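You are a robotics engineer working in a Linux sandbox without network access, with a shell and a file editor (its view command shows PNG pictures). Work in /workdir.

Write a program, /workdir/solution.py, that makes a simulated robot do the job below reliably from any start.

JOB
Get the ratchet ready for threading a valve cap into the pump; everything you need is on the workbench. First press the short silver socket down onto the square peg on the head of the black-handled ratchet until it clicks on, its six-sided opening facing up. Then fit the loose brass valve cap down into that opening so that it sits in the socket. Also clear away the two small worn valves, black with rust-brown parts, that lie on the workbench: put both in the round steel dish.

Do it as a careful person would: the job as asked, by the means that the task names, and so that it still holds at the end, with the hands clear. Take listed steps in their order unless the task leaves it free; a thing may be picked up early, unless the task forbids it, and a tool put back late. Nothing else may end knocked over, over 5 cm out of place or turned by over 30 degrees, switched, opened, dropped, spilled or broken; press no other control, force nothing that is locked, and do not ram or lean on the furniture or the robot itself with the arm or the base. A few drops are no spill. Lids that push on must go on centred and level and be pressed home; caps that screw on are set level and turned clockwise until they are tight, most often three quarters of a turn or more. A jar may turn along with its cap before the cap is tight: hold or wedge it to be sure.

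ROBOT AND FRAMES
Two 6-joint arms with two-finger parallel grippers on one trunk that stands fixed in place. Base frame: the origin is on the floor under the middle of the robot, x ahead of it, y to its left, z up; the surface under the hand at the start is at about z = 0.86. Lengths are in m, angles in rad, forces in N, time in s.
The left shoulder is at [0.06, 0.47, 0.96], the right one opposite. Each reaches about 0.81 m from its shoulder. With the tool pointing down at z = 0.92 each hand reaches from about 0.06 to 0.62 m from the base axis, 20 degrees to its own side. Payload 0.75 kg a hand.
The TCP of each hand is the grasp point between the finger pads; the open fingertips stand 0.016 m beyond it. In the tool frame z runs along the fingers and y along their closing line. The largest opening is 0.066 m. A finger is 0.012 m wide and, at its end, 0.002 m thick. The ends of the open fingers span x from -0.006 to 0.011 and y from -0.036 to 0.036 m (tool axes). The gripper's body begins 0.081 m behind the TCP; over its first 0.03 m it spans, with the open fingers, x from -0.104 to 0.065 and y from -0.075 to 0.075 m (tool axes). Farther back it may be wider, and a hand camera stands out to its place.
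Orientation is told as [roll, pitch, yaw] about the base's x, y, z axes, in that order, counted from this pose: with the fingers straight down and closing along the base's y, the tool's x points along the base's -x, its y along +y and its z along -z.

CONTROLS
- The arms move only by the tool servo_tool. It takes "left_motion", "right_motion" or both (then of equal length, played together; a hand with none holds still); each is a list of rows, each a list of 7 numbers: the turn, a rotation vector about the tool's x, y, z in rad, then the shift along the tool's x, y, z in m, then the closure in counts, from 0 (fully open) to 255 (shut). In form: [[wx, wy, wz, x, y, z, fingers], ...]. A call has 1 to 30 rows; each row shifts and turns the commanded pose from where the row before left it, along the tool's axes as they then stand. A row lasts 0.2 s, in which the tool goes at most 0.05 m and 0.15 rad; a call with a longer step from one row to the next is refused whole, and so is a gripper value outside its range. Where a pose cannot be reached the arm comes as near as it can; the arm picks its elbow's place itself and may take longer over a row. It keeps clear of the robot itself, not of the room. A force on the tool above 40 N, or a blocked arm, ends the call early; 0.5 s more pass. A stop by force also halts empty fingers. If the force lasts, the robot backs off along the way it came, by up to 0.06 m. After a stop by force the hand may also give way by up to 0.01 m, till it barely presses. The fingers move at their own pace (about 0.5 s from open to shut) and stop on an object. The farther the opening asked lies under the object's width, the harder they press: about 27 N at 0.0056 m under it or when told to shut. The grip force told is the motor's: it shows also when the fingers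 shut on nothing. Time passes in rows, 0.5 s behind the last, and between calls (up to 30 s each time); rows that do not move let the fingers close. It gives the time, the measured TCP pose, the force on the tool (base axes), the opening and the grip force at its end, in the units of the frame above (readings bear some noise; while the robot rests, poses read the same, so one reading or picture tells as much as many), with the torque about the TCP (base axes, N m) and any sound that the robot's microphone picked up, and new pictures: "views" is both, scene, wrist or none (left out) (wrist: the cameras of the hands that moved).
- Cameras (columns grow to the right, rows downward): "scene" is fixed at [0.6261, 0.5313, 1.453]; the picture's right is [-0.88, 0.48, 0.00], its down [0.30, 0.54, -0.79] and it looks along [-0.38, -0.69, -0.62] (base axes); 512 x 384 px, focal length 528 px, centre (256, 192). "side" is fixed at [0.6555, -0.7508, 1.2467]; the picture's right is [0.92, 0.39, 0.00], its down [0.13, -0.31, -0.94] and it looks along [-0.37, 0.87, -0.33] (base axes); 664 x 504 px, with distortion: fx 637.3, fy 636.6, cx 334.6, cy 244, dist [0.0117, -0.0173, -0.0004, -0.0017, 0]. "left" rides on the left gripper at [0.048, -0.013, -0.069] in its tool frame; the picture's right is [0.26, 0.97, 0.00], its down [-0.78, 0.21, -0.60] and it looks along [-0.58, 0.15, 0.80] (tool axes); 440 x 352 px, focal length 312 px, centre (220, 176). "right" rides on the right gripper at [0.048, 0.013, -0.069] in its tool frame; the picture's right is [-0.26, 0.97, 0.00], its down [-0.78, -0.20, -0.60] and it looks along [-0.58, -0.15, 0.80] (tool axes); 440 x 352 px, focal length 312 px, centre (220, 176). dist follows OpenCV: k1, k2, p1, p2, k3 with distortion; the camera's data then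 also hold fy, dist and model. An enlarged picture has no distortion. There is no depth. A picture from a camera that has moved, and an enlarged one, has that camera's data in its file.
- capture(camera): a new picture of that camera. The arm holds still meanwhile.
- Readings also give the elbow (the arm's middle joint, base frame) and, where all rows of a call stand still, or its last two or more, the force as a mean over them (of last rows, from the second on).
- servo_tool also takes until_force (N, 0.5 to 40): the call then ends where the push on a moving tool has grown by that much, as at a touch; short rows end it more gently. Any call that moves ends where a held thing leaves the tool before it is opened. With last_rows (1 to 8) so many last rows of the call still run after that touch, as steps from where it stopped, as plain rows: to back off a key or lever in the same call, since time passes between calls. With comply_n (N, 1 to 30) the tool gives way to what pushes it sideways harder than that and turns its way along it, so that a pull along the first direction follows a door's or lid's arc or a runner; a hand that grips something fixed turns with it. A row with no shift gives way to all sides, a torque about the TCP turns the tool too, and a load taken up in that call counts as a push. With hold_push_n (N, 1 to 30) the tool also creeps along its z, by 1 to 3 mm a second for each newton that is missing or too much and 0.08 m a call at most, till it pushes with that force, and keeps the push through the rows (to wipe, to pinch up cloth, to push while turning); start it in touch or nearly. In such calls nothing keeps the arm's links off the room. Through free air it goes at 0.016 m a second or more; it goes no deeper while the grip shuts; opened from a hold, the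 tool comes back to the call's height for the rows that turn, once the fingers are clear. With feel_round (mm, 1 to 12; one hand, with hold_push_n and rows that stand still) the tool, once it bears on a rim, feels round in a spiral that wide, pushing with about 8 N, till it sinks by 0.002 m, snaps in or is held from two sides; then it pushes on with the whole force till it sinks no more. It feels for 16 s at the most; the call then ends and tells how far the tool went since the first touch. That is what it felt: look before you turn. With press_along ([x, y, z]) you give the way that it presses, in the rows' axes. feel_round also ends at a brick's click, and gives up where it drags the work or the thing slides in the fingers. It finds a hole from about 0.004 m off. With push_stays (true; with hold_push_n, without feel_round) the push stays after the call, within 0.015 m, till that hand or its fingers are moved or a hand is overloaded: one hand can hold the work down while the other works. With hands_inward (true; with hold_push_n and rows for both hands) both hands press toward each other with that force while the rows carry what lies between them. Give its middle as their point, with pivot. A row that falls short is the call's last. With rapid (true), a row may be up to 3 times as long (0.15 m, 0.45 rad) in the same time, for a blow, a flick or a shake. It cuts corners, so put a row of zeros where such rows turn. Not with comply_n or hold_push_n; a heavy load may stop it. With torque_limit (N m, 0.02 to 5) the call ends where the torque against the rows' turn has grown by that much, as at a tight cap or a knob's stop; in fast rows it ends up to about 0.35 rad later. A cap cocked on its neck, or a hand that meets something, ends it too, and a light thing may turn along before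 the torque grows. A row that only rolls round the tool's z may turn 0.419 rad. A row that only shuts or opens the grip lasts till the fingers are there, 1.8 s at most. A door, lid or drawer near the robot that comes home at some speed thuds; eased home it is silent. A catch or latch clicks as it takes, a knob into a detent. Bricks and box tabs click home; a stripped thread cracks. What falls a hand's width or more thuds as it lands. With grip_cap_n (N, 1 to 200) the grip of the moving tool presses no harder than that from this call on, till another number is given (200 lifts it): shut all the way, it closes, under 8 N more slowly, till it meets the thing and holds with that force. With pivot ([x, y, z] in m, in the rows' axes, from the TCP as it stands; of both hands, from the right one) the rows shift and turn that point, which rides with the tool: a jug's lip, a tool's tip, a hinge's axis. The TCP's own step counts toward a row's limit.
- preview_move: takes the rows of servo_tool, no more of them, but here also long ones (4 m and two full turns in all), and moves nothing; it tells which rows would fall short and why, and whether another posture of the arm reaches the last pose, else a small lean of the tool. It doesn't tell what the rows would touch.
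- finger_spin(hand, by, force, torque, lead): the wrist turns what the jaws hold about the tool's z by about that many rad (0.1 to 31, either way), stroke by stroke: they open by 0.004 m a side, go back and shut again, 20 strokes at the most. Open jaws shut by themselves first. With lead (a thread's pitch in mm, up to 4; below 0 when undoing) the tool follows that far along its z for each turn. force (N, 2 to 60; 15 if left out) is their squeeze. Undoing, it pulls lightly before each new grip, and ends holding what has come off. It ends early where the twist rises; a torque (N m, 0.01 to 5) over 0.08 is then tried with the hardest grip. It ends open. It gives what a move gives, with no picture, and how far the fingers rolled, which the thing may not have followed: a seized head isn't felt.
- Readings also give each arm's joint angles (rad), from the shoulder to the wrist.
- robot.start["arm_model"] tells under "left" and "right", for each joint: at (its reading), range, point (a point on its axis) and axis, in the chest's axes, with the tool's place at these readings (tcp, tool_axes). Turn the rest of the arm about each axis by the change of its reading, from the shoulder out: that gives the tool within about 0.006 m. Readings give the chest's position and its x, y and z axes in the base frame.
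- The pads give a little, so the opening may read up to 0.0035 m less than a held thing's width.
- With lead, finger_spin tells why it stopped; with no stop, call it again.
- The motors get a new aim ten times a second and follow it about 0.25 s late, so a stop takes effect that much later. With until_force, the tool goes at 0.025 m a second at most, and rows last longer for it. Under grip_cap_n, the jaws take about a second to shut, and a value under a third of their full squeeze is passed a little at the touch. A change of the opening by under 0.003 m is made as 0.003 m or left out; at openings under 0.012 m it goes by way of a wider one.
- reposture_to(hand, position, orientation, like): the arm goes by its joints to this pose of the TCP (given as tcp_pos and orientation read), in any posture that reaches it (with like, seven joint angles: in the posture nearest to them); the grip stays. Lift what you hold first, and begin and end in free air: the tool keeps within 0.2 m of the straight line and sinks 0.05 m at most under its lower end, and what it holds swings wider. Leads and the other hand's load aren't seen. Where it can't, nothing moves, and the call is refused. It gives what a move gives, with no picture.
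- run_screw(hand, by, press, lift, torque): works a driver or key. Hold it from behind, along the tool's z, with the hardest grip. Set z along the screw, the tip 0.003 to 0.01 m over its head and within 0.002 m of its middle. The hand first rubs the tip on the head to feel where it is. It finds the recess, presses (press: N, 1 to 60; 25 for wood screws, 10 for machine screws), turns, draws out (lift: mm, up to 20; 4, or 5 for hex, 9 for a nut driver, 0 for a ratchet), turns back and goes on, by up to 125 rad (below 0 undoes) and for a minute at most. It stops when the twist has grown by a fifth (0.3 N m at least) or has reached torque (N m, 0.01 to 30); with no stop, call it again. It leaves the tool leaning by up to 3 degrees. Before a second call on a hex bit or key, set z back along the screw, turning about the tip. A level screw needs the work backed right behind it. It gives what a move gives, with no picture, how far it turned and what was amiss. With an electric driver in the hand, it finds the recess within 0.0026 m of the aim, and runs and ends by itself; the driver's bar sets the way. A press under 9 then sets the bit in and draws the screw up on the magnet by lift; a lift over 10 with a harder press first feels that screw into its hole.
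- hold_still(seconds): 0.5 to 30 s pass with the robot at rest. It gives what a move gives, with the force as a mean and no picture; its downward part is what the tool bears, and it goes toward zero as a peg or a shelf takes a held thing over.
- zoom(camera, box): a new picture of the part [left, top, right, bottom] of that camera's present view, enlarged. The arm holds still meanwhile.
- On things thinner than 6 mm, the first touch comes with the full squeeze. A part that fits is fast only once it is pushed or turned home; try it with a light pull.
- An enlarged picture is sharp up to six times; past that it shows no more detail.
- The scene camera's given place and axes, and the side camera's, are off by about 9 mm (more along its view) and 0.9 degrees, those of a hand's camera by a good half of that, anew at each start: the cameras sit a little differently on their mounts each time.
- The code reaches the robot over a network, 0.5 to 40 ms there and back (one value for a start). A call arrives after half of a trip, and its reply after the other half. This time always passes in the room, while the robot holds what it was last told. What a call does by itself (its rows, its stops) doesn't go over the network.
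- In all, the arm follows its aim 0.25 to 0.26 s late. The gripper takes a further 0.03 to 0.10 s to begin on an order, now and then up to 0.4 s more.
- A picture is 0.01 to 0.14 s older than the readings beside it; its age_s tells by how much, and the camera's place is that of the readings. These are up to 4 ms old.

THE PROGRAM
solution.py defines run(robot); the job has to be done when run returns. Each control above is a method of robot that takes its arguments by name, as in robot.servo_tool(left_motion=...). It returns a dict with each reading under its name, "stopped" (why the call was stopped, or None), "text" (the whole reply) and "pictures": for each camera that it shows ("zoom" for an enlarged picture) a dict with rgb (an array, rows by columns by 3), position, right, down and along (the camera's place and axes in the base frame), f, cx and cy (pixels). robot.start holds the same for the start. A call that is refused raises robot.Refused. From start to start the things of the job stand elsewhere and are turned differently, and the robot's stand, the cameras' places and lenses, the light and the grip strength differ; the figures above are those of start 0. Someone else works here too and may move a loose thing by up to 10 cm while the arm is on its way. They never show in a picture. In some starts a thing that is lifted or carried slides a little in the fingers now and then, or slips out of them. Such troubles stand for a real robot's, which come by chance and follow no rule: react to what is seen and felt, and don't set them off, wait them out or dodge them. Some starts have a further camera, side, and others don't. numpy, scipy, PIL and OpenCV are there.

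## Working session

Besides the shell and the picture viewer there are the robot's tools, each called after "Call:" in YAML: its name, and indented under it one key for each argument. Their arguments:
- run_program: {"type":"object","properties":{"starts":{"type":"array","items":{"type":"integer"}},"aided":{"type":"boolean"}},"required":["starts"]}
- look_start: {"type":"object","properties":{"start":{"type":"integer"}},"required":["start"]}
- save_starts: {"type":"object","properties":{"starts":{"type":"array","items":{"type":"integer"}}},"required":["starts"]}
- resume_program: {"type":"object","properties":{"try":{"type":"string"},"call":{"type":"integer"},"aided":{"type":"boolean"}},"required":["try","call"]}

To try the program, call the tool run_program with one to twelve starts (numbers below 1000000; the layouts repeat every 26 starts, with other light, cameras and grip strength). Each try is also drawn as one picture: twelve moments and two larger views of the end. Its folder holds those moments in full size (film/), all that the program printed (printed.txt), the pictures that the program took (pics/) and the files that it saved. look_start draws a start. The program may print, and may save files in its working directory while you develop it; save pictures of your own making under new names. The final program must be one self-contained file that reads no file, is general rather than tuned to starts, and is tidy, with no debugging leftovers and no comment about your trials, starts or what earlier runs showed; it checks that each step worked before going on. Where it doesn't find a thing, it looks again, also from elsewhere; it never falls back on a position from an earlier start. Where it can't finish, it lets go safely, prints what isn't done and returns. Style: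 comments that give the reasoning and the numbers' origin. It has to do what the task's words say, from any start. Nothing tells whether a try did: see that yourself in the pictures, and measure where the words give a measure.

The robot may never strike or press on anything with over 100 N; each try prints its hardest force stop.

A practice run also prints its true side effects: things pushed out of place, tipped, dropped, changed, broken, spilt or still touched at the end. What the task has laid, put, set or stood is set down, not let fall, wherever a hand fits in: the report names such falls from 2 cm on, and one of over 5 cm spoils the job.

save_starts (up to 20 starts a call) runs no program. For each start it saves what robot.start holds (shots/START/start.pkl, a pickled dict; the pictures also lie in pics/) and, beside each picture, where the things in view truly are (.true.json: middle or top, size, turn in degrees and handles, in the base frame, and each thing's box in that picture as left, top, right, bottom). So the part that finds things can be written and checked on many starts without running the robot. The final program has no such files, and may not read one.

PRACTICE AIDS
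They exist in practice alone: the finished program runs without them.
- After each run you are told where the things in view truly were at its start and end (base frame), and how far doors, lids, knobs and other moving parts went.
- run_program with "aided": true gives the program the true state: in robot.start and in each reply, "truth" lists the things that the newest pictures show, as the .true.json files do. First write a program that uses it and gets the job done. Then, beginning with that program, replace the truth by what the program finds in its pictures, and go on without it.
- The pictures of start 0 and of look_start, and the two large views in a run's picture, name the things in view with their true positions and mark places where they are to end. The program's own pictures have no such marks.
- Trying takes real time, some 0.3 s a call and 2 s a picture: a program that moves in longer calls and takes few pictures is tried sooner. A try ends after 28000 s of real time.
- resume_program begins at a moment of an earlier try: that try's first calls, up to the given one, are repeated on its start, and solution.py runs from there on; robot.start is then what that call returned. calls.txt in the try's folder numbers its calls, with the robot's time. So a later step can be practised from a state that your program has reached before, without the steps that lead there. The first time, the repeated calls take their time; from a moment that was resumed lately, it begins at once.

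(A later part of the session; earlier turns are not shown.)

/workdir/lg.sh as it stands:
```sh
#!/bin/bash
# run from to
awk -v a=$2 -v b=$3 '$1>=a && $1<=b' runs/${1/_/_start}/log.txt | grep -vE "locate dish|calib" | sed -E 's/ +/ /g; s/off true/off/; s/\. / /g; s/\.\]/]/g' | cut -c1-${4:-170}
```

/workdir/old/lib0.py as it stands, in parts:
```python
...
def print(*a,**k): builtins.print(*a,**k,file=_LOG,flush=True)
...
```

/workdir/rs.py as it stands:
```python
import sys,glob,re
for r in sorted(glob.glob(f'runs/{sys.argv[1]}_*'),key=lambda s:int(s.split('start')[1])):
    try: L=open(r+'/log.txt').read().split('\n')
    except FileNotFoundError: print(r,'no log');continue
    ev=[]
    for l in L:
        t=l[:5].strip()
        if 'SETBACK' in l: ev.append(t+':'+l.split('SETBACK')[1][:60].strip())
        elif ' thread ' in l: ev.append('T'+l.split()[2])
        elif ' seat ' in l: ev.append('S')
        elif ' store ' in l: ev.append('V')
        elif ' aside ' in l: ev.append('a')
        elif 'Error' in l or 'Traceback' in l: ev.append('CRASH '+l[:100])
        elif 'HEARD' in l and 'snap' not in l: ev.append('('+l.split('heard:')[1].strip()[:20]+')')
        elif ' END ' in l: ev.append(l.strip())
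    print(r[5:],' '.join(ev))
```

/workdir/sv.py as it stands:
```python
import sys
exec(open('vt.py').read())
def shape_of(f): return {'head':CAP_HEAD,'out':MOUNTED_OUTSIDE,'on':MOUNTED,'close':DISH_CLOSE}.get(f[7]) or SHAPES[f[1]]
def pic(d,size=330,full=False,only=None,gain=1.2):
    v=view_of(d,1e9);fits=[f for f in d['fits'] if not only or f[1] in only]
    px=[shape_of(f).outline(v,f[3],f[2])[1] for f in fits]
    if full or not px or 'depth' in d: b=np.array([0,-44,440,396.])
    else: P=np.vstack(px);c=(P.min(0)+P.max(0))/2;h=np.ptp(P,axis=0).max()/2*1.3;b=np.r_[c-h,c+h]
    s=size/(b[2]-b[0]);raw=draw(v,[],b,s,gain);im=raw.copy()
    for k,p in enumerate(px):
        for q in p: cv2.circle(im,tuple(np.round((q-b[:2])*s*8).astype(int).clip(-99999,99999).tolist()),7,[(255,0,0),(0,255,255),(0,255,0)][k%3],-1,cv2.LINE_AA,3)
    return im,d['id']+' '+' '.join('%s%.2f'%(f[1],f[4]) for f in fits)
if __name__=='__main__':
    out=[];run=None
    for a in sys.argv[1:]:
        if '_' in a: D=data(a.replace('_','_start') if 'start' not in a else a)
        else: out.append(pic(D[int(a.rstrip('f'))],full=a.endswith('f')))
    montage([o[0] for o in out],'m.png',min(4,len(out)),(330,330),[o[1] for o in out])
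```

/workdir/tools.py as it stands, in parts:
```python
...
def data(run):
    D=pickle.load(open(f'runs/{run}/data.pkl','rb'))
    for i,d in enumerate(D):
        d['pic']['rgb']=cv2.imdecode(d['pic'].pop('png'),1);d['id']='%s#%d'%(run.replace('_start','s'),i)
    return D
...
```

Call:
run_program:
  starts: [46,48,49,50,52,53,54,56,57,58]
  aided: true

```text
start 46: the program ran to its end; ended at 347 s after 328 calls; force stops 0; side effects: none; picture: runs/057_start46/film.png
truly, at the start (base frame, m): ratchet wrench drive middle [0.36, -0.008, 0.887], turned to -0.0 degrees (shut 0.0, open 360.0); brass valve cap middle [0.516, 0.031, 0.873], turned 122.0 degrees; wrench socket middle [0.455, 0.291, 0.876], turned 114.0 degrees; worn valve middle [0.415, -0.06, 0.869], turned 130.0 degrees; steel parts dish middle [0.448, -0.234, 0.881], turned 3.0 degrees; worn valve middle [0.529, -0.103, 0.869], turned 37.0 degrees; ratchet wrench middle [0.36, 0.103, 0.874], turned -90.0 degrees; ratchet wrench reversing dial middle [0.36, -0.008, 0.863], turned to -0.0 degrees (shut 0.0, open 40.0); coupler sleeve middle [0.618, 0.168, 1.209], slid to -0.0 (shut 0.0, open 0.005); wheel middle [0.593, -0.134, 0.962], turned to -0.0 degrees (shut 0.0, open 360.0); off button middle [0.616, -0.162, 1.194], slid to -0.0 (shut 0.0, open 0.004); flat screwdriver middle [0.552, 0.418, 0.87], turned 1.0 degrees; on button middle [0.616, -0.162, 1.214], slid to -0.0 (shut 0.0, open 0.004); relief valve middle [0.68, 0.011, 1.144], turned 0.0 degrees; torque setting grip middle [0.448, 0.509, 0.874], turned to 0.0 degrees (shut 0.0, open 300.0); brass blanking plug middle [0.685, 0.033, 1.208], turned 0.0 degrees
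truly, at the end (base frame, m): ratchet wrench drive middle [0.36, -0.006, 0.887], turned to 2.9 degrees (shut 0.0, open 360.0); brass valve cap middle [0.36, -0.009, 0.91], turned 143.0 degrees; wrench socket middle [0.36, -0.006, 0.898], turned 88.0 degrees; worn valve middle [0.476, -0.233, 0.883], turned 52.0 degrees; steel parts dish middle [0.448, -0.234, 0.881], turned 4.0 degrees; worn valve middle [0.427, -0.236, 0.883], turned 41.0 degrees; ratchet wrench middle [0.374, 0.104, 0.874], turned -97.0 degrees; flat screwdriver middle [0.552, 0.418, 0.87], turned 1.0 degrees; coupler sleeve middle [0.618, 0.168, 1.209], slid to -0.0 (shut 0.0, open 0.005); torque setting grip middle [0.448, 0.509, 0.874], turned to 0.0 degrees (shut 0.0, open 300.0); off button middle [0.616, -0.162, 1.194], slid to -0.0 (shut 0.0, open 0.004); on button middle [0.616, -0.162, 1.214], slid to -0.0 (shut 0.0, open 0.004); ratchet wrench reversing dial middle [0.36, -0.006, 0.863], turned to 4.6 degrees (shut 0.0, open 40.0); wheel middle [0.593, -0.134, 0.962], turned to -0.0 degrees (shut 0.0, open 360.0); long-nose pliers middle [0.453, 0.587, 0.866], turned 8.0 degrees; warning tag middle [0.689, -0.305, 1.099], turned to -0.0 degrees (shut 0.0, open 80.0)
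truly, parts that move: ratchet wrench drive turns from 0 (shut) to 360 (open) degrees: -0 at the start, -0.2 to 2.9 on the way, 2.9 at the end; ratchet wrench reversing dial turns from 0 (shut) to 40 (open) degrees: -0 at the start, -0 to 4.8 on the way, 4.6 at the end; coupler sleeve slides from 0 (shut) to 5 (open) mm: -0 at the start, -0 to -0 on the way, -0 at the end; wheel turns from 0 (shut) to 360 (open) degrees: -0 at the start, -0 to -0 on the way, -0 at the end; off button slides from 0 (shut) to 4 (open) mm: -0 at the start, -0 to -0 on the way, -0 at the end; on button slides from 0 (shut) to 4 (open) mm: -0 at the start, -0 to -0 on the way, -0 at the end; torque setting grip turns from 0 (shut) to 300 (open) degrees: 0 at the start, 0 to 0 on the way, 0 at the end; warning tag turns from 0 (shut) to 80 (open) degrees: -0 at the start, -0 to -0 on the way, -0 at the end
Looking again: the valve is not where it was.
Done: the socket has clicked on, the cap sits in it, and both valves are in the dish.

start 48: the program ran to its end; ended at 347 s after 318 calls; force stops 0; side effects: worn valve was let fall 4 cm into its place; picture: runs/057_start48/film.png
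truly, at the start (base frame, m): ratchet wrench drive middle [0.31, 0.042, 0.887], turned to -0.0 degrees (shut 0.0, open 360.0); brass valve cap middle [0.4, 0.127, 0.873], turned 115.0 degrees; wrench socket middle [0.454, 0.32, 0.876], turned 170.0 degrees; worn valve middle [0.462, -0.016, 0.869], turned -5.0 degrees; steel parts dish middle [0.42, -0.137, 0.881], turned -92.0 degrees; worn valve middle [0.371, 0.014, 0.869], turned 49.0 degrees; ratchet wrench reversing dial middle [0.31, 0.042, 0.863], turned to -0.0 degrees (shut 0.0, open 40.0); ratchet wrench middle [0.31, 0.153, 0.874], turned -90.0 degrees; wheel middle [0.543, -0.084, 0.962], turned to -0.0 degrees (shut 0.0, open 360.0); coupler sleeve middle [0.568, 0.218, 1.209], slid to -0.0 (shut 0.0, open 0.005); off button middle [0.566, -0.112, 1.194], slid to -0.0 (shut 0.0, open 0.004); on button middle [0.566, -0.112, 1.214], slid to -0.0 (shut 0.0, open 0.004); relief valve middle [0.63, 0.061, 1.144], turned 0.0 degrees; brass blanking plug middle [0.635, 0.083, 1.208], turned 0.0 degrees; pressure knob middle [0.639, 0.218, 1.279], turned to 0.0 degrees (shut 0.0, open 330.0); flat screwdriver middle [0.502, 0.468, 0.87], turned 1.0 degrees
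truly, at the end (base frame, m): ratchet wrench drive middle [0.312, 0.039, 0.887], turned to -0.1 degrees (shut 0.0, open 360.0); brass valve cap middle [0.313, 0.037, 0.91], turned 95.0 degrees; wrench socket middle [0.312, 0.039, 0.898], turned 96.0 degrees; worn valve middle [0.419, -0.172, 0.883], turned -47.0 degrees; steel parts dish middle [0.42, -0.137, 0.881], turned -92.0 degrees; worn valve middle [0.434, -0.086, 0.882], turned -32.0 degrees; ratchet wrench middle [0.311, 0.15, 0.874], turned -89.0 degrees; coupler sleeve middle [0.568, 0.218, 1.209], slid to -0.0 (shut 0.0, open 0.005); off button middle [0.566, -0.112, 1.194], slid to -0.0 (shut 0.0, open 0.004); on button middle [0.566, -0.112, 1.214], slid to -0.0 (shut 0.0, open 0.004); ratchet wrench reversing dial middle [0.312, 0.039, 0.863], turned to 0.2 degrees (shut 0.0, open 40.0); warning tag middle [0.639, -0.255, 1.099], turned to -0.0 degrees (shut 0.0, open 80.0); wheel middle [0.543, -0.084, 0.962], turned to -0.0 degrees (shut 0.0, open 360.0); pressure knob middle [0.639, 0.218, 1.279], turned to 0.0 degrees (shut 0.0, open 330.0); relief valve middle [0.63, 0.061, 1.144], turned 0.0 degrees; brass blanking plug middle [0.635, 0.083, 1.208], turned 0.0 degrees
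truly, parts that move: ratchet wrench drive turns from 0 (shut) to 360 (open) degrees: -0 at the start, -0.1 to -0 on the way, -0.1 at the end; ratchet wrench reversing dial turns from 0 (shut) to 40 (open) degrees: -0 at the start, -0 to 0.2 on the way, 0.2 at the end; wheel turns from 0 (shut) to 360 (open) degrees: -0 at the start, -0 to -0 on the way, -0 at the end; coupler sleeve slides from 0 (shut) to 5 (open) mm: -0 at the start, -0 to -0 on the way, -0 at the end; off button slides from 0 (shut) to 4 (open) mm: -0 at the start, -0 to -0 on the way, -0 at the end; on button slides from 0 (shut) to 4 (open) mm: -0 at the start, -0 to -0 on the way, -0 at the end; pressure knob turns from 0 (shut) to 330 (open) degrees: 0 at the start, 0 to 0 on the way, 0 at the end; warning tag turns from 0 (shut) to 80 (open) degrees: -0 at the start, -0 to -0 on the way, -0 at the end
Looking again: stopped in row 3 (left hand): the held thing left the tool; the commanded pose is now the measured one.
Looking again: stopped in row 1 (right hand): the held thing left the tool; the commanded pose is now the measured one.
Done: the socket has clicked on, the cap sits in it, and both valves are in the dish.

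start 49: the program ran to its end; ended at 266 s after 257 calls; force stops 0; side effects: none; picture: runs/057_start49/film.png
truly, at the start (base frame, m): ratchet wrench drive middle [0.31, 0.042, 0.887], turned to -0.0 degrees (shut 0.0, open 360.0); brass valve cap middle [0.408, 0.141, 0.873], turned 46.0 degrees; wrench socket middle [0.45, 0.259, 0.876], turned 136.0 degrees; worn valve middle [0.416, -0.054, 0.869], turned -34.0 degrees; steel parts dish middle [0.33, -0.217, 0.881], turned 140.0 degrees; worn valve middle [0.427, 0.055, 0.869], turned -44.0 degrees; ratchet wrench middle [0.31, 0.153, 0.874], turned -90.0 degrees; wheel middle [0.543, -0.084, 0.962], turned to -0.0 degrees (shut 0.0, open 360.0); off button middle [0.566, -0.112, 1.194], slid to -0.0 (shut 0.0, open 0.004); on button middle [0.566, -0.112, 1.214], slid to -0.0 (shut 0.0, open 0.004); pressure knob middle [0.639, 0.218, 1.279], turned to 0.0 degrees (shut 0.0, open 330.0); flat screwdriver middle [0.502, 0.468, 0.87], turned 1.0 degrees; warning tag middle [0.639, -0.255, 1.099], turned to -0.0 degrees (shut 0.0, open 80.0); pressure washer middle [0.725, 0.021, 1.315], turned -90.0 degrees; torque setting grip middle [0.398, 0.559, 0.874], turned to 0.0 degrees (shut 0.0, open 300.0)
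truly, at the end (base frame, m): ratchet wrench drive middle [0.312, 0.041, 0.887], turned to -0.1 degrees (shut 0.0, open 360.0); brass valve cap middle [0.313, 0.04, 0.91], turned 36.0 degrees; wrench socket middle [0.312, 0.041, 0.898], turned 96.0 degrees; worn valve middle [0.34, -0.192, 0.883], turned -33.0 degrees; steel parts dish middle [0.33, -0.217, 0.881], turned 140.0 degrees; worn valve middle [0.316, -0.229, 0.883], turned -44.0 degrees; ratchet wrench middle [0.311, 0.152, 0.874], turned -90.0 degrees; off button middle [0.566, -0.112, 1.194], slid to -0.0 (shut 0.0, open 0.004); on button middle [0.566, -0.112, 1.214], slid to -0.0 (shut 0.0, open 0.004); flat screwdriver middle [0.502, 0.468, 0.87], turned 1.0 degrees; warning tag middle [0.639, -0.255, 1.099], turned to -0.0 degrees (shut 0.0, open 80.0); wheel middle [0.543, -0.084, 0.962], turned to -0.0 degrees (shut 0.0, open 360.0); torque setting grip middle [0.398, 0.559, 0.874], turned to 0.0 degrees (shut 0.0, open 300.0); pressure knob middle [0.639, 0.218, 1.279], turned to 0.0 degrees (shut 0.0, open 330.0); long-nose pliers middle [0.403, 0.637, 0.866], turned 8.0 degrees
truly, parts that move: ratchet wrench drive turns from 0 (shut) to 360 (open) degrees: -0 at the start, -0.1 to -0 on the way, -0.1 at the end; wheel turns from 0 (shut) to 360 (open) degrees: -0 at the start, -0 to -0 on the way, -0 at the end; off button slides from 0 (shut) to 4 (open) mm: -0 at the start, -0 to -0 on the way, -0 at the end; on button slides from 0 (shut) to 4 (open) mm: -0 at the start, -0 to -0 on the way, -0 at the end; pressure knob turns from 0 (shut) to 330 (open) degrees: 0 at the start, 0 to 0 on the way, 0 at the end; warning tag turns from 0 (shut) to 80 (open) degrees: -0 at the start, -0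 to -0 on the way, -0 at the end; torque setting grip turns from 0 (shut) to 300 (open) degrees: 0 at the start, 0 to 0 on the way, 0 at the end; motor fan turns from 0 (shut) to 360 (open) degrees: 0 at the start, 0 to 0 on the way, 0 at the end
Done: the socket has clicked on, the cap sits in it, and both valves are in the dish.

start 50: the program ran to its end; ended at 309 s after 286 calls; force stops 0; side effects: none; picture: runs/057_start50/film.png
truly, at the start (base frame, m): ratchet wrench drive middle [0.31, -0.008, 0.887], turned to -0.0 degrees (shut 0.0, open 360.0); brass valve cap middle [0.418, 0.093, 0.873], turned -50.0 degrees; wrench socket middle [0.428, 0.183, 0.876], turned 0.0 degrees; worn valve middle [0.37, 0.028, 0.869], turned -122.0 degrees; steel parts dish middle [0.421, -0.208, 0.881], turned -76.0 degrees; worn valve middle [0.474, 0.028, 0.869], turned 37.0 degrees; ratchet wrench middle [0.31, 0.103, 0.874], turned -90.0 degrees; ratchet wrench reversing dial middle [0.31, -0.008, 0.863], turned to -0.0 degrees (shut 0.0, open 40.0); coupler sleeve middle [0.568, 0.168, 1.209], slid to -0.0 (shut 0.0, open 0.005); wheel middle [0.543, -0.134, 0.962], turned to -0.0 degrees (shut 0.0, open 360.0); off button middle [0.566, -0.162, 1.194], slid to -0.0 (shut 0.0, open 0.004); on button middle [0.566, -0.162, 1.214], slid to -0.0 (shut 0.0, open 0.004); flat screwdriver middle [0.502, 0.417, 0.87], turned 1.0 degrees; relief valve middle [0.63, 0.011, 1.144], turned 0.0 degrees; brass blanking plug middle [0.635, 0.033, 1.208], turned 0.0 degrees; pressure knob middle [0.639, 0.168, 1.279], turned to 0.0 degrees (shut 0.0, open 330.0)
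truly, at the end (base frame, m): ratchet wrench drive middle [0.313, -0.009, 0.887], turned to 3.7 degrees (shut 0.0, open 360.0); brass valve cap middle [0.312, -0.011, 0.91], turned -54.0 degrees; wrench socket middle [0.313, -0.009, 0.898], turned 10.0 degrees; worn valve middle [0.424, -0.181, 0.883], turned -119.0 degrees; steel parts dish middle [0.421, -0.208, 0.881], turned -76.0 degrees; worn valve middle [0.434, -0.22, 0.883], turned -56.0 degrees; ratchet wrench middle [0.311, 0.102, 0.874], turned -89.0 degrees; off button middle [0.566, -0.162, 1.194], slid to -0.0 (shut 0.0, open 0.004); on button middle [0.566, -0.162, 1.214], slid to -0.0 (shut 0.0, open 0.004); coupler sleeve middle [0.568, 0.168, 1.209], slid to -0.0 (shut 0.0, open 0.005); flat screwdriver middle [0.502, 0.417, 0.87], turned 1.0 degrees; wheel middle [0.543, -0.134, 0.962], turned to -0.0 degrees (shut 0.0, open 360.0); torque setting grip middle [0.399, 0.509, 0.874], turned to 0.0 degrees (shut 0.0, open 300.0); ratchet wrench reversing dial middle [0.313, -0.009, 0.863], turned to 0.1 degrees (shut 0.0, open 40.0); long-nose pliers middle [0.403, 0.587, 0.866], turned 8.0 degrees; pressure knob middle [0.639, 0.168, 1.279], turned to 0.0 degrees (shut 0.0, open 330.0)
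truly, parts that move: ratchet wrench drive turns from 0 (shut) to 360 (open) degrees: -0 at the start, -0.1 to 3.7 on the way, 3.7 at the end; ratchet wrench reversing dial turns from 0 (shut) to 40 (open) degrees: -0 at the start, -0 to 0.1 on the way, 0.1 at the end; coupler sleeve slides from 0 (shut) to 5 (open) mm: -0 at the start, -0 to -0 on the way, -0 at the end; wheel turns from 0 (shut) to 360 (open) degrees: -0 at the start, -0 to -0 on the way, -0 at the end; off button slides from 0 (shut) to 4 (open) mm: -0 at the start, -0 to -0 on the way, -0 at the end; on button slides from 0 (shut) to 4 (open) mm: -0 at the start, -0 to -0 on the way, -0 at the end; pressure knob turns from 0 (shut) to 330 (open) degrees: 0 at the start, 0 to 0 on the way, 0 at the end; torque setting grip turns from 0 (shut) to 300 (open) degrees: 0 at the start, 0 to 0 on the way, 0 at the end
Looking again: the socket is not where it was.
Done: the socket has clicked on, the cap sits in it, and both valves are in the dish.

start 52: the program ran to its end; ended at 257 s after 244 calls; force stops 0; side effects: none; picture: runs/057_start52/film.png
truly, at the start (base frame, m): ratchet wrench drive middle [0.36, 0.042, 0.887], turned to -0.0 degrees (shut 0.0, open 360.0); brass valve cap middle [0.516, 0.066, 0.873], turned -172.0 degrees; wrench socket middle [0.417, 0.13, 0.876], turned -42.0 degrees; worn valve middle [0.41, -0.048, 0.869], turned 50.0 degrees; steel parts dish middle [0.414, -0.218, 0.881], turned -31.0 degrees; worn valve middle [0.412, 0.04, 0.869], turned -33.0 degrees; ratchet wrench middle [0.36, 0.153, 0.874], turned -90.0 degrees; wheel middle [0.593, -0.084, 0.962], turned to -0.0 degrees (shut 0.0, open 360.0); on button middle [0.616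, -0.112, 1.214], slid to -0.0 (shut 0.0, open 0.004); warning tag middle [0.689, -0.256, 1.099], turned to -0.0 degrees (shut 0.0, open 80.0)
truly, at the end (base frame, m): ratchet wrench drive middle [0.36, 0.042, 0.887], turned to 1.4 degrees (shut 0.0, open 360.0); brass valve cap middle [0.359, 0.041, 0.91], turned 159.0 degrees; wrench socket middle [0.36, 0.042, 0.898], turned -82.0 degrees; worn valve middle [0.398, -0.238, 0.883], turned 65.0 degrees; steel parts dish middle [0.414, -0.218, 0.881], turned -31.0 degrees; worn valve middle [0.427, -0.2, 0.883], turned -130.0 degrees; ratchet wrench middle [0.36, 0.153, 0.874], turned -90.0 degrees; on button middle [0.616, -0.112, 1.214], slid to -0.0 (shut 0.0, open 0.004); wheel middle [0.593, -0.084, 0.962], turned to -0.0 degrees (shut 0.0, open 360.0); warning tag middle [0.689, -0.256, 1.099], turned to -0.0 degrees (shut 0.0, open 80.0)
truly, parts that move: ratchet wrench drive turns from 0 (shut) to 360 (open) degrees: -0 at the start, -0 to 1.4 on the way, 1.4 at the end; wheel turns from 0 (shut) to 360 (open) degrees: -0 at the start, -0 to -0 on the way, -0 at the end; on button slides from 0 (shut) to 4 (open) mm: -0 at the start, -0 to -0 on the way, -0 at the end; warning tag turns from 0 (shut) to 80 (open) degrees: -0 at the start, -0 to -0 on the way, -0 at the end; torque setting grip turns from 0 (shut) to 300 (open) degrees: 0 at the start, 0 to 0 on the way, 0 at the end; ratchet wrench reversing dial turns from 0 (shut) to 40 (open) degrees: -0 at the start, -0 to 0.1 on the way, 0 at the end; test button slides from 0 (shut) to 3 (open) mm: -0 at the start, -0 to -0 on the way, -0 at the end; reset button slides from 0 (shut) to 3 (open) mm: -0 at the start, -0 to -0 on the way, -0 at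 the end
Done: the socket has clicked on, the cap sits in it, and both valves are in the dish.

start 53: the program ran to its end; ended at 257 s after 253 calls; force stops 0; side effects: none; picture: runs/057_start53/film.png
truly, at the start (base frame, m): ratchet wrench drive middle [0.31, -0.058, 0.887], turned to -0.0 degrees (shut 0.0, open 360.0); brass valve cap middle [0.459, 0.075, 0.873], turned -94.0 degrees; wrench socket middle [0.449, 0.008, 0.876], turned 50.0 degrees; worn valve middle [0.417, -0.053, 0.869], turned 163.0 degrees; steel parts dish middle [0.38, -0.228, 0.881], turned 1.0 degrees; worn valve middle [0.471, -0.048, 0.869], turned -9.0 degrees; ratchet wrench middle [0.31, 0.053, 0.874], turned -90.0 degrees; off button middle [0.566, -0.212, 1.194], slid to -0.0 (shut 0.0, open 0.004); on button middle [0.566, -0.212, 1.214], slid to -0.0 (shut 0.0, open 0.004); wheel middle [0.543, -0.184, 0.962], turned to -0.0 degrees (shut 0.0, open 360.0); coupler sleeve middle [0.568, 0.118, 1.209], slid to -0.0 (shut 0.0, open 0.005); relief valve middle [0.63, -0.039, 1.144], turned 0.0 degrees; warning tag middle [0.639, -0.356, 1.099], turned to -0.0 degrees (shut 0.0, open 80.0); brass blanking plug middle [0.635, -0.017, 1.208], turned 0.0 degrees; flat screwdriver middle [0.502, 0.367, 0.87], turned 1.0 degrees; pressure washer middle [0.725, -0.079, 1.315], turned -90.0 degrees
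truly, at the end (base frame, m): ratchet wrench drive middle [0.312, -0.059, 0.887], turned to 14.0 degrees (shut 0.0, open 360.0); brass valve cap middle [0.312, -0.061, 0.91], turned -96.0 degrees; wrench socket middle [0.312, -0.059, 0.898], turned 24.0 degrees; worn valve middle [0.395, -0.206, 0.883], turned 160.0 degrees; steel parts dish middle [0.38, -0.228, 0.881], turned 1.0 degrees; worn valve middle [0.392, -0.245, 0.883], turned -10.0 degrees; off button middle [0.566, -0.212, 1.194], slid to -0.0 (shut 0.0, open 0.004); on button middle [0.566, -0.212, 1.214], slid to -0.0 (shut 0.0, open 0.004); wheel middle [0.543, -0.184, 0.962], turned to -0.0 degrees (shut 0.0, open 360.0); ratchet wrench middle [0.311, 0.052, 0.874], turned -89.0 degrees; coupler sleeve middle [0.568, 0.118, 1.209], slid to -0.0 (shut 0.0, open 0.005); warning tag middle [0.639, -0.356, 1.099], turned to -0.0 degrees (shut 0.0, open 80.0); pliers handle middle [0.378, 0.57, 0.866], turned to 16.0 degrees (shut 0.0, open 24.0); torque wrench middle [0.575, 0.45, 0.874], turned -3.0 degrees; relief valve middle [0.63, -0.039, 1.144], turned 0.0 degrees
truly, parts that move: ratchet wrench drive turns from 0 (shut) to 360 (open) degrees: -0 at the start, -0.1 to 14 on the way, 14 at the end; off button slides from 0 (shut) to 4 (open) mm: -0 at the start, -0 to -0 on the way, -0 at the end; on button slides from 0 (shut) to 4 (open) mm: -0 at the start, -0 to -0 on the way, -0 at the end; wheel turns from 0 (shut) to 360 (open) degrees: -0 at the start, -0 to -0 on the way, -0 at the end; coupler sleeve slides from 0 (shut) to 5 (open) mm: -0 at the start, -0 to -0 on the way, -0 at the end; warning tag turns from 0 (shut) to 80 (open) degrees: -0 at the start, -0 to -0 on the way, -0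 at the end; torque setting grip turns from 0 (shut) to 300 (open) degrees: 0 at the start, 0 to 0 on the way, 0 at the end; pliers handle turns from 0 (shut) to 24 (open) degrees: 16 at the start, 16 to 16 on the way, 16 at the end
Done: the socket has clicked on, the cap sits in it, and both valves are in the dish.

start 54: the program ran to its end; ended at 336 s after 325 calls; force stops 0; side effects: none; picture: runs/057_start54/film.png
truly, at the start (base frame, m): ratchet wrench drive middle [0.31, -0.008, 0.887], turned to -0.0 degrees (shut 0.0, open 360.0); brass valve cap middle [0.401, 0.074, 0.873], turned 63.0 degrees; wrench socket middle [0.46, 0.225, 0.876], turned -172.0 degrees; worn valve middle [0.343, -0.071, 0.869], turned 104.0 degrees; steel parts dish middle [0.436, -0.203, 0.881], turned -138.0 degrees; worn valve middle [0.39, 0.117, 0.869], turned -7.0 degrees; ratchet wrench reversing dial middle [0.31, -0.008, 0.863], turned to -0.0 degrees (shut 0.0, open 40.0); ratchet wrench middle [0.31, 0.103, 0.874], turned -90.0 degrees; coupler sleeve middle [0.568, 0.168, 1.209], slid to -0.0 (shut 0.0, open 0.005); wheel middle [0.543, -0.134, 0.962], turned to -0.0 degrees (shut 0.0, open 360.0); off button middle [0.566, -0.162, 1.194], slid to -0.0 (shut 0.0, open 0.004); on button middle [0.566, -0.162, 1.214], slid to -0.0 (shut 0.0, open 0.004); pressure knob middle [0.639, 0.168, 1.279], turned to 0.0 degrees (shut 0.0, open 330.0); flat screwdriver middle [0.502, 0.418, 0.87], turned 1.0 degrees; torque setting grip middle [0.398, 0.509, 0.874], turned to 0.0 degrees (shut 0.0, open 300.0); warning tag middle [0.639, -0.305, 1.099], turned to -0.0 degrees (shut 0.0, open 80.0)
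truly, at the end (base frame, m): ratchet wrench drive middle [0.312, -0.008, 0.887], turned to 2.7 degrees (shut 0.0, open 360.0); brass valve cap middle [0.311, -0.01, 0.91], turned 67.0 degrees; wrench socket middle [0.312, -0.008, 0.898], turned -171.0 degrees; worn valve middle [0.421, -0.183, 0.883], turned 102.0 degrees; steel parts dish middle [0.436, -0.203, 0.881], turned -138.0 degrees; worn valve middle [0.419, -0.223, 0.883], turned -59.0 degrees; ratchet wrench middle [0.311, 0.103, 0.874], turned -89.0 degrees; off button middle [0.566, -0.162, 1.194], slid to -0.0 (shut 0.0, open 0.004); coupler sleeve middle [0.568, 0.168, 1.209], slid to -0.0 (shut 0.0, open 0.005); on button middle [0.566, -0.162, 1.214], slid to -0.0 (shut 0.0, open 0.004); flat screwdriver middle [0.502, 0.418, 0.87], turned 1.0 degrees; wheel middle [0.543, -0.134, 0.962], turned to -0.0 degrees (shut 0.0, open 360.0); torque setting grip middle [0.398, 0.509, 0.874], turned to 0.0 degrees (shut 0.0, open 300.0); warning tag middle [0.639, -0.305, 1.099], turned to -0.0 degrees (shut 0.0, open 80.0); ratchet wrench reversing dial middle [0.312, -0.008, 0.863], turned to 0.0 degrees (shut 0.0, open 40.0); long-nose pliers middle [0.403, 0.587, 0.866], turned 8.0 degrees
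truly, parts that move: ratchet wrench drive turns from 0 (shut) to 360 (open) degrees: -0 at the start, -0 to 3.2 on the way, 2.7 at the end; ratchet wrench reversing dial turns from 0 (shut) to 40 (open) degrees: -0 at the start, -0 to 0.3 on the way, 0 at the end; coupler sleeve slides from 0 (shut) to 5 (open) mm: -0 at the start, -0 to -0 on the way, -0 at the end; wheel turns from 0 (shut) to 360 (open) degrees: -0 at the start, -0 to -0 on the way, -0 at the end; off button slides from 0 (shut) to 4 (open) mm: -0 at the start, -0 to -0 on the way, -0 at the end; on button slides from 0 (shut) to 4 (open) mm: -0 at the start, -0 to -0 on the way, -0 at the end; pressure knob turns from 0 (shut) to 330 (open) degrees: 0 at the start, 0 to 0 on the way, 0 at the end; torque setting grip turns from 0 (shut) to 300 (open) degrees: 0 at the start, 0 to 0 on the way, 0 at the end
Looking again: the socket is not where it was.
Done: the socket has clicked on, the cap sits in it, and both valves are in the dish.

start 56: the program ran to its end; ended at 260 s after 253 calls; force stops 0; side effects: none; picture: runs/057_start56/film.png
truly, at the start (base frame, m): ratchet wrench drive middle [0.36, 0.042, 0.887], turned to -0.0 degrees (shut 0.0, open 360.0); brass valve cap middle [0.508, 0.103, 0.873], turned 84.0 degrees; wrench socket middle [0.472, 0.291, 0.876], turned 92.0 degrees; worn valve middle [0.525, -0.084, 0.869], turned -170.0 degrees; steel parts dish middle [0.417, -0.189, 0.881], turned -3.0 degrees; worn valve middle [0.39, -0.034, 0.869], turned -31.0 degrees; ratchet wrench reversing dial middle [0.36, 0.042, 0.863], turned to -0.0 degrees (shut 0.0, open 40.0); ratchet wrench middle [0.36, 0.153, 0.874], turned -90.0 degrees;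 wheel middle [0.593, -0.084, 0.962], turned to -0.0 degrees (shut 0.0, open 360.0); off button middle [0.616, -0.112, 1.194], slid to -0.0 (shut 0.0, open 0.004); on button middle [0.616, -0.112, 1.214], slid to -0.0 (shut 0.0, open 0.004); coupler sleeve middle [0.618, 0.218, 1.209], slid to -0.0 (shut 0.0, open 0.005); relief valve middle [0.68, 0.061, 1.144], turned 0.0 degrees; brass blanking plug middle [0.685, 0.083, 1.208], turned 0.0 degrees
truly, at the end (base frame, m): ratchet wrench drive middle [0.364, 0.04, 0.887], turned to 1.4 degrees (shut 0.0, open 360.0); brass valve cap middle [0.362, 0.039, 0.91], turned 37.0 degrees; wrench socket middle [0.364, 0.04, 0.898], turned 99.0 degrees; worn valve middle [0.432, -0.214, 0.883], turned -171.0 degrees; steel parts dish middle [0.417, -0.189, 0.881], turned -3.0 degrees; worn valve middle [0.429, -0.171, 0.883], turned -24.0 degrees; ratchet wrench middle [0.362, 0.151, 0.874], turned -89.0 degrees; coupler sleeve middle [0.618, 0.218, 1.209], slid to -0.0 (shut 0.0, open 0.005); ratchet wrench reversing dial middle [0.364, 0.04, 0.863], turned to 0.2 degrees (shut 0.0, open 40.0); flat screwdriver middle [0.552, 0.467, 0.87], turned 1.0 degrees; off button middle [0.616, -0.112, 1.194], slid to -0.0 (shut 0.0, open 0.004); on button middle [0.616, -0.112, 1.214], slid to -0.0 (shut 0.0, open 0.004); torque setting grip middle [0.449, 0.559, 0.874], turned to 0.0 degrees (shut 0.0, open 300.0); wheel middle [0.593, -0.084, 0.962], turned to -0.0 degrees (shut 0.0, open 360.0); warning tag middle [0.689, -0.256, 1.099], turned to -0.0 degrees (shut 0.0, open 80.0)
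truly, parts that move: ratchet wrench drive turns from 0 (shut) to 360 (open) degrees: -0 at the start, -0 to 1.4 on the way, 1.4 at the end; ratchet wrench reversing dial turns from 0 (shut) to 40 (open) degrees: -0 at the start, -0 to 0.3 on the way, 0.2 at the end; wheel turns from 0 (shut) to 360 (open) degrees: -0 at the start, -0 to -0 on the way, -0 at the end; off button slides from 0 (shut) to 4 (open) mm: -0 at the start, -0 to -0 on the way, -0 at the end; on button slides from 0 (shut) to 4 (open) mm: -0 at the start, -0 to -0 on the way, -0 at the end; coupler sleeve slides from 0 (shut) to 5 (open) mm: -0 at the start, -0 to -0 on the way, -0 at the end; warning tag turns from 0 (shut) to 80 (open) degrees: -0 at the start, -0 to -0 on the way, -0 at the end; pressure knob turns from 0 (shut) to 330 (open) degrees: 0 at the start, 0 to 0 on the way, 0 at the end
Done: the socket has clicked on, the cap sits in it, and both valves are in the dish.

start 57: the program ran to its end; ended at 360 s after 338 calls; force stops 0; side effects: none; picture: runs/057_start57/film.png
truly, at the start (base frame, m): ratchet wrench drive middle [0.31, -0.008, 0.887], turned to -0.0 degrees (shut 0.0, open 360.0); brass valve cap middle [0.398, 0.214, 0.873], turned -8.0 degrees; wrench socket middle [0.457, 0.096, 0.876], turned -2.0 degrees; worn valve middle [0.384, -0.057, 0.869], turned 123.0 degrees; steel parts dish middle [0.375, -0.185, 0.881], turned 159.0 degrees; worn valve middle [0.465, 0.005, 0.869], turned 157.0 degrees; ratchet wrench middle [0.31, 0.103, 0.874], turned -90.0 degrees; ratchet wrench reversing dial middle [0.31, -0.008, 0.863], turned to -0.0 degrees (shut 0.0, open 40.0); wheel middle [0.543, -0.134, 0.962], turned to -0.0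 degrees (shut 0.0, open 360.0); off button middle [0.566, -0.162, 1.194], slid to -0.0 (shut 0.0, open 0.004); on button middle [0.566, -0.162, 1.214], slid to -0.0 (shut 0.0, open 0.004); coupler sleeve middle [0.568, 0.168, 1.209], slid to -0.0 (shut 0.0, open 0.005); brass blanking plug middle [0.635, 0.033, 1.208], turned 0.0 degrees; flat screwdriver middle [0.502, 0.417, 0.87], turned 1.0 degrees; warning tag middle [0.639, -0.306, 1.099], turned to -0.0 degrees (shut 0.0, open 80.0); pressure knob middle [0.639, 0.168, 1.279], turned to 0.0 degrees (shut 0.0, open 330.0)
truly, at the end (base frame, m): ratchet wrench drive middle [0.316, -0.013, 0.887], turned to -0.1 degrees (shut 0.0, open 360.0); brass valve cap middle [0.315, -0.014, 0.909], turned -53.0 degrees; wrench socket middle [0.316, -0.013, 0.898], turned 7.0 degrees; worn valve middle [0.389, -0.165, 0.883], turned 118.0 degrees; steel parts dish middle [0.375, -0.185, 0.881], turned 159.0 degrees; worn valve middle [0.365, -0.204, 0.883], turned 150.0 degrees; ratchet wrench middle [0.313, 0.098, 0.874], turned -88.0 degrees; coupler sleeve middle [0.568, 0.168, 1.209], slid to -0.0 (shut 0.0, open 0.005); off button middle [0.566, -0.162, 1.194], slid to -0.0 (shut 0.0, open 0.004); flat screwdriver middle [0.502, 0.417, 0.87], turned 1.0 degrees; on button middle [0.566, -0.162, 1.214], slid to -0.0 (shut 0.0, open 0.004); torque setting grip middle [0.399, 0.509, 0.874], turned to 0.0 degrees (shut 0.0, open 300.0); wheel middle [0.543, -0.134, 0.962], turned to -0.0 degrees (shut 0.0, open 360.0); warning tag middle [0.639, -0.306, 1.099], turned to -0.0 degrees (shut 0.0, open 80.0); ratchet wrench reversing dial middle [0.316, -0.013, 0.863], turned to 0.8 degrees (shut 0.0, open 40.0); long-nose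 pliers middle [0.403, 0.587, 0.866], turned 8.0 degrees
truly, parts that move: ratchet wrench drive turns from 0 (shut) to 360 (open) degrees: -0 at the start, -0.1 to -0 on the way, -0.1 at the end; ratchet wrench reversing dial turns from 0 (shut) to 40 (open) degrees: -0 at the start, -0 to 1 on the way, 0.8 at the end; wheel turns from 0 (shut) to 360 (open) degrees: -0 at the start, -0 to -0 on the way, -0 at the end; off button slides from 0 (shut) to 4 (open) mm: -0 at the start, -0 to -0 on the way, -0 at the end; on button slides from 0 (shut) to 4 (open) mm: -0 at the start, -0 to -0 on the way, -0 at the end; coupler sleeve slides from 0 (shut) to 5 (open) mm: -0 at the start, -0 to -0 on the way, -0 at the end; warning tag turns from 0 (shut) to 80 (open) degrees: -0 at the start, -0 to -0 on the way, -0 at the end; pressure knob turns from 0 (shut) to 330 (open) degrees: 0 at the start, 0 to 0 on the way, 0 at the end
Looking again: stopped in row 4 (right hand): the held thing left the tool; the commanded pose is now the measured one.
Done: the socket has clicked on, the cap sits in it, and both valves are in the dish.

start 58: the program ran to its end; ended at 469 s after 428 calls; force stops 0; side effects: none; picture: runs/057_start58/film.png
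truly, at the start (base frame, m): ratchet wrench drive middle [0.31, -0.008, 0.887], turned to -0.0 degrees (shut 0.0, open 360.0); brass valve cap middle [0.462, 0.072, 0.873], turned -1.0 degrees; wrench socket middle [0.372, 0.15, 0.876], turned -34.0 degrees; worn valve middle [0.297, -0.097, 0.869], turned 168.0 degrees; steel parts dish middle [0.326, -0.227, 0.881], turned 146.0 degrees; worn valve middle [0.46, 0.137, 0.869], turned -102.0 degrees; ratchet wrench middle [0.31, 0.103, 0.874], turned -90.0 degrees; wheel middle [0.543, -0.134, 0.962], turned to -0.0 degrees (shut 0.0, open 360.0); coupler sleeve middle [0.568, 0.168, 1.209], slid to -0.0 (shut 0.0, open 0.005); on button middle [0.566, -0.162, 1.214], slid to -0.0 (shut 0.0, open 0.004); flat screwdriver middle [0.502, 0.418, 0.87], turned 1.0 degrees; brass blanking plug middle [0.635, 0.033, 1.208], turned 0.0 degrees
truly, at the end (base frame, m): ratchet wrench drive middle [0.315, -0.008, 0.887], turned to 21.3 degrees (shut 0.0, open 360.0); brass valve cap middle [0.313, -0.008, 0.91], turned 0.0 degrees; wrench socket middle [0.315, -0.008, 0.898], turned -61.0 degrees; worn valve middle [0.341, -0.206, 0.883], turned 164.0 degrees; steel parts dish middle [0.326, -0.227, 0.881], turned 146.0 degrees; worn valve middle [0.315, -0.251, 0.883], turned -124.0 degrees; ratchet wrench middle [0.312, 0.103, 0.874], turned -89.0 degrees; coupler sleeve middle [0.568, 0.168, 1.209], slid to -0.0 (shut 0.0, open 0.005); on button middle [0.566, -0.162, 1.214], slid to -0.0 (shut 0.0, open 0.004); wheel middle [0.543, -0.134, 0.962], turned to -0.0 degrees (shut 0.0, open 360.0)
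truly, parts that move: ratchet wrench drive turns from 0 (shut) to 360 (open) degrees: -0 at the start, -0 to 21.3 on the way, 21.3 at the end; wheel turns from 0 (shut) to 360 (open) degrees: -0 at the start, -0 to -0 on the way, -0 at the end; coupler sleeve slides from 0 (shut) to 5 (open) mm: -0 at the start, -0 to -0 on the way, -0 at the end; on button slides from 0 (shut) to 4 (open) mm: -0 at the start, -0 to -0 on the way, -0 at the end; pliers handle turns from 0 (shut) to 24 (open) degrees: 16 at the start, 16 to 16 on the way, 16 at the end; ratchet wrench reversing dial turns from 0 (shut) to 40 (open) degrees: -0 at the start, -0 to 0.1 on the way, 0.1 at the end; torque setting grip turns from 0 (shut) to 300 (open) degrees: 0 at the start, 0 to 0 on the way, 0 at the end; torque wrench drive turns from 0 (shut) to 360 (open) degrees: 0 at the start, 0 to 0 on the way, 0 at the end
Looking again: the socket is not where it was.
Looking again: the valve is not where it was.
Looking again: the valve is not where it was.
Done: the socket has clicked on, the cap sits in it, and both valves are in the dish.
```

```bash
cd /workdir; python3 rs.py 057; cat > t_rat.py <<'E'
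from tools import *
import sys
for r in sys.argv[1:]:
    D=data(r);last=None;out=[]
    for i,d in enumerate(D):
        t=[t for t in d['truth'] or [] if t['name']=='ratchet wrench']
        if t:
            c=np.r_[np.array(t[0]['centre'][:2])*1e3,t[0]['yaw']]
            if last is None or np.abs(c-last).max()>2.5: out.append('#%d t%.0f %s held %s'%(i,d['clock'],c,d['held'] and d['held'][0]));last=c
    print(r,out)
E
python3 t_rat.py 057_start46; ./lg.sh 057_58 225 420 150 | grep -vE "vantage|move|load\?|notice|opening" | head -60
```

```text
057_start46 T0 S V 217:the valve is not where it was a V 347 END cpu 28
057_start48 T0 69:stopped in row 3 (left hand): the held thing left the tool; T0 S V 255:stopped in row 1 (right hand): the held thing left the tool V 347 END cpu 27
057_start49 T0 S V V 266 END cpu 18
057_start50 44:the socket is not where it was T0 S V V 309 END cpu 23
057_start52 T0 S V V 257 END cpu 17
057_start53 T0 S V V 257 END cpu 17
057_start54 41:the socket is not where it was T0 S V a V 336 END cpu 27
057_start56 T0 S V V 260 END cpu 19
057_start57 T0 T1 S V 276:stopped in row 4 (right hand): the held thing left the tool V 360 END cpu 30
057_start58 50:the socket is not where it was T0 T1 S 246:the valve is not where it was 305:the valve is not where it was V a V 469 END cpu 43
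057_start46 ['#0 t6 [360. 103. -90.] held None', '#29 t112 [374. 104. -97.] held None']
 233 #75 locate peg(319,9,-0 t1 y-4 s0.25) d [ 1.9 10.5 -0.4] | off [ 4 17 -0] tilt None
 233 #76 locate peg(315,1,9 t1 y45 s0.25) d [-3.5 -7.9 9.4] | off [0 9 9] tilt None
 233 #77 locate socket(320,10,23 t3 y0 s0.52) d [ 3.8 11.7 1.2] | off [ 5 18 1] tilt 0
 233 #78 locate socket(318,6,28 t3 y-3 s0.55) d [-2.4 -4.1 4.7] | off [ 2 14 6] tilt 0
 233 #79 cap_on cap(314,6,43 t2 y-180 s0.66) d [-4.1 0.3 14.9] | off [ 1 14 5] tilt 6
 233 cap depth 16.9 tilt 5
 233 inspect [ 352 -233.5 863.5] [right yaw 45 lean 3 cost 0.2]
 237 stored
 237 inspect [271.8 -75.9 860 ] [right yaw 60 lean 17 cost 0.0]
 241 #82 identify valve(302,-81,7 t2 y7 s0.65) d [0.1 0.9 7 ] | off [ 4 16 7] tilt 0
 241 #83 locate valve(296,-87,14 t3 y9 s0.68) d [-5.6 -5.4 6.5] | off [-1 10 14] tilt 0
 241 fetch valve(296,-87,14 t3 y9 s0.68) direct [right yaw 60 lean 15 cost 0.1] best [right yaw 60 lean 15 cost 0.1]
 246 #84 locate valve(297,-89,14 t3 y16 s0.44) d [ 1.2 -1.7 0.9] | off [-0 8 14] tilt 0
 246 #85 locate valve(296,-90,16 t1 y17 s0.44) d [-1.3 -1.3 1.5] | off [-1 7 16] tilt 0
 246 SETBACK the valve is not where it was
 275 survey ratchet(318,6,0 t0 y84 s1.00) dish(350,-229,4 t4 y1 s0.89) washer(531,-123,102 t94 y-170 s0.94) valve(277,-78,0 t0 y0 s1.00) valve(461,138
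 275 inspect [ 350.4 -229 864.1] [right yaw 45 lean 3 cost 0.2]
 282 stored
 282 inspect [277.1 -78.2 860 ] [left yaw -75 lean 6 cost 0.1]
 291 #94 identify valve(296,-90,1 t1 y4 s0.67) d [ 3.2 -3.6 1.3] | off [-1 7 1] tilt 0
 291 #95 locate valve(295,-88,5 t3 y5 s0.69) d [-1 2.3 3.7] | off [-2 9 5] tilt 0
 291 fetch valve(295,-88,5 t3 y5 s0.69) direct [right yaw 60 lean 15 cost 0.1] best [right yaw 60 lean 15 cost 0.1]
 305 #96 locate valve(299,-85,4 t3 y8 s0.43) d [ 3.8 3 -1.5] | off [ 2 12 4] tilt 0
 305 #97 locate valve(299,-86,4 t4 y15 s0.40) d [-0.4 -0.6 0.9] | off [ 1 12 4] tilt 0
 305 SETBACK the valve is not where it was
 335 survey ratchet(318,6,0 t0 y84 s1.00) dish(346,-221,2 t3 y0 s0.87) washer(531,-123,102 t94 y-170 s0.94) valve(270,-78,0 t0 y0 s1.00) valve(456,140
 335 inspect [ 345.9 -221.1 862.4] [right yaw 45 lean 3 cost 0.2]
 340 stored
 340 inspect [270.4 -78.1 860 ] [right yaw -195 lean 6 cost 3.8]
 346 #106 identify valve(304,-90,4 t1 y5 s0.65) d [-1.5 0.2 4.1] | off [7 7 4] tilt 0
 346 #107 locate valve(303,-90,-0 t2 y5 s0.67) d [-1.6 0.6 -4.2] | off [ 6 7 -0] tilt 0
 346 fetch valve(303,-90,-0 t2 y5 s0.67) direct [right yaw 60 lean 15 cost 0.1] best [right yaw 60 lean 15 cost 0.1]
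 355 #108 locate valve(298,-86,5 t3 y8 s0.64) d [-4.7 3.5 5.2] | off [ 1 11 5] tilt 0
 355 #109 locate valve(298,-86,4 t3 y8 s0.66) d [ 0.2 0.1 -0.6] | off [ 1 11 4] tilt 0
 361 #110 locate valve(297,-83,1 t3 y9 s0.64) d [-1.4 2.5 -3.5] | off [-1 14 1] tilt 0
 364 store [right yaw 60 lean 14 cost 0.1] valve(357,-204,14 t3 y9 s0.64)
 378 inspect [ 344.5 -225.7 863 ] [right yaw 45 lean 3 cost 0.2]
 383 stored valve(358,-205,17 t0 y0 s0.00)
 383 inspect [455.9 140 860 ] [left yaw -45 lean 17 cost 0.0]
 389 #114 identify valve(457,141,-1 t1 y4 s0.69) d [ 4.5 -5.4 -0.5] | off [-3 4 -0] tilt 0
 389 #115 locate valve(457,141,-0 t1 y5 s0.70) d [-0.1 0.1 0.3] | off [-3 4 -0] tilt 0
 389 fetch valve(457,141,-0 t1 y5 s0.70) direct [right yaw 60 lean 48 cost 14.3] best [left yaw -45 lean 15 cost 9.4]
 396 #116 locate valve(466,138,-6 t0 y6 s0.58) d [ 8.3 -3.2 -5.7] | off [ 6 1 -6] tilt 0
 396 #117 locate valve(464,139,-4 t0 y7 s0.56) d [-1.1 0.9 2.1] | off [ 4 2 -4] tilt 0
 400 #118 locate valve(462,142,3 t1 y5 s0.60) d [-2.4 3.2 6.6] | off [2 5 3] tilt 0
 403 aside [left yaw -60 lean 22 cost 3.2] valve(411,-21,1 t8 y-9 s0.60)
 414 inspect [410 -20 860] [left yaw -60 lean 17 cost 0.0]
```

```bash
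cd /workdir && python3 sv.py 057_58 83 84 85 95 96 97 108 109 >/dev/null; ./lg.sh 057_46 70 115 190 | grep -E "hover|touch|slid|righted|down|press|twist|HEARD|thread|early"
```

```text
 74 hover -5.3 0.1 5.9 | true -7 0 6 tilt 20 yaw -2 ERR peg (2.2 -1.3 -2.6) (1.7 -0.7 -1.8) (2.1 0.2 0.4) (1.9 -0.3 -0.7) final (2.1 -0.3 -0.5)
 78 touch -6.5 -0.2 -2.2 | true -9 -1 -2 tilt 20 yaw -2
 81 slid 2.9 0.2 -2.3 | true 0 -0 -2 tilt 19 yaw -2
 86 righted 3.2 -1.2 -9.5 | true 1 -0 -8 tilt 3 yaw -0
 87 press [361.2 -7.6 914.1] [-4.1 4.5 5.2] False
 88 press [360.9 -7.5 913.8] [-6 6.9 7.2] False
 89 press [360.9 -7.4 913 ] [ 3.4 -8.7 15.4] False
 89 press [360.9 -7.3 912.6] [-0.9 -1.4 15.8] False
 90 press [360.4 -6.6 909.8] [-3.7 -0.4 15.4] False
 91 press [360.4 -6.6 908.8] [ 3.3 -11.3 22.1] False
 92 twist [358.3 -4.8 897.1] [ 4.6 -10.7 19.5] False
 93 twist [358 -4.7 897 ] [ 4.1 -10 19 ] False
 94 twist [357.2 -4.4 897 ] [-3.5 1.3 15.1] False
 100 press [362.7 -6.8 915.4] [-2.3 2.5 7.4] False
 100 press [362.7 -6.7 915.4] [-7.2 9.5 6.4] False
 101 press [362.7 -6.9 914.7] [-4 3.9 13.4] False
 102 press [362.4 -7.1 914.2] [-1.9 1.3 17 ] False
 102 press [362.4 -7 914.1] [ 4.3 -7.4 22 ] False
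 103 press [362.4 -7 913.9] [-1.5 0.7 22.2] False
 104 press [362.4 -7 913.8] [ 4.2 -7.1 28.7] False
 105 HEARD heard: snap
 105 twist [362.3 -6.7 912.4] [ 0.1 -2.1 25.4] True
```

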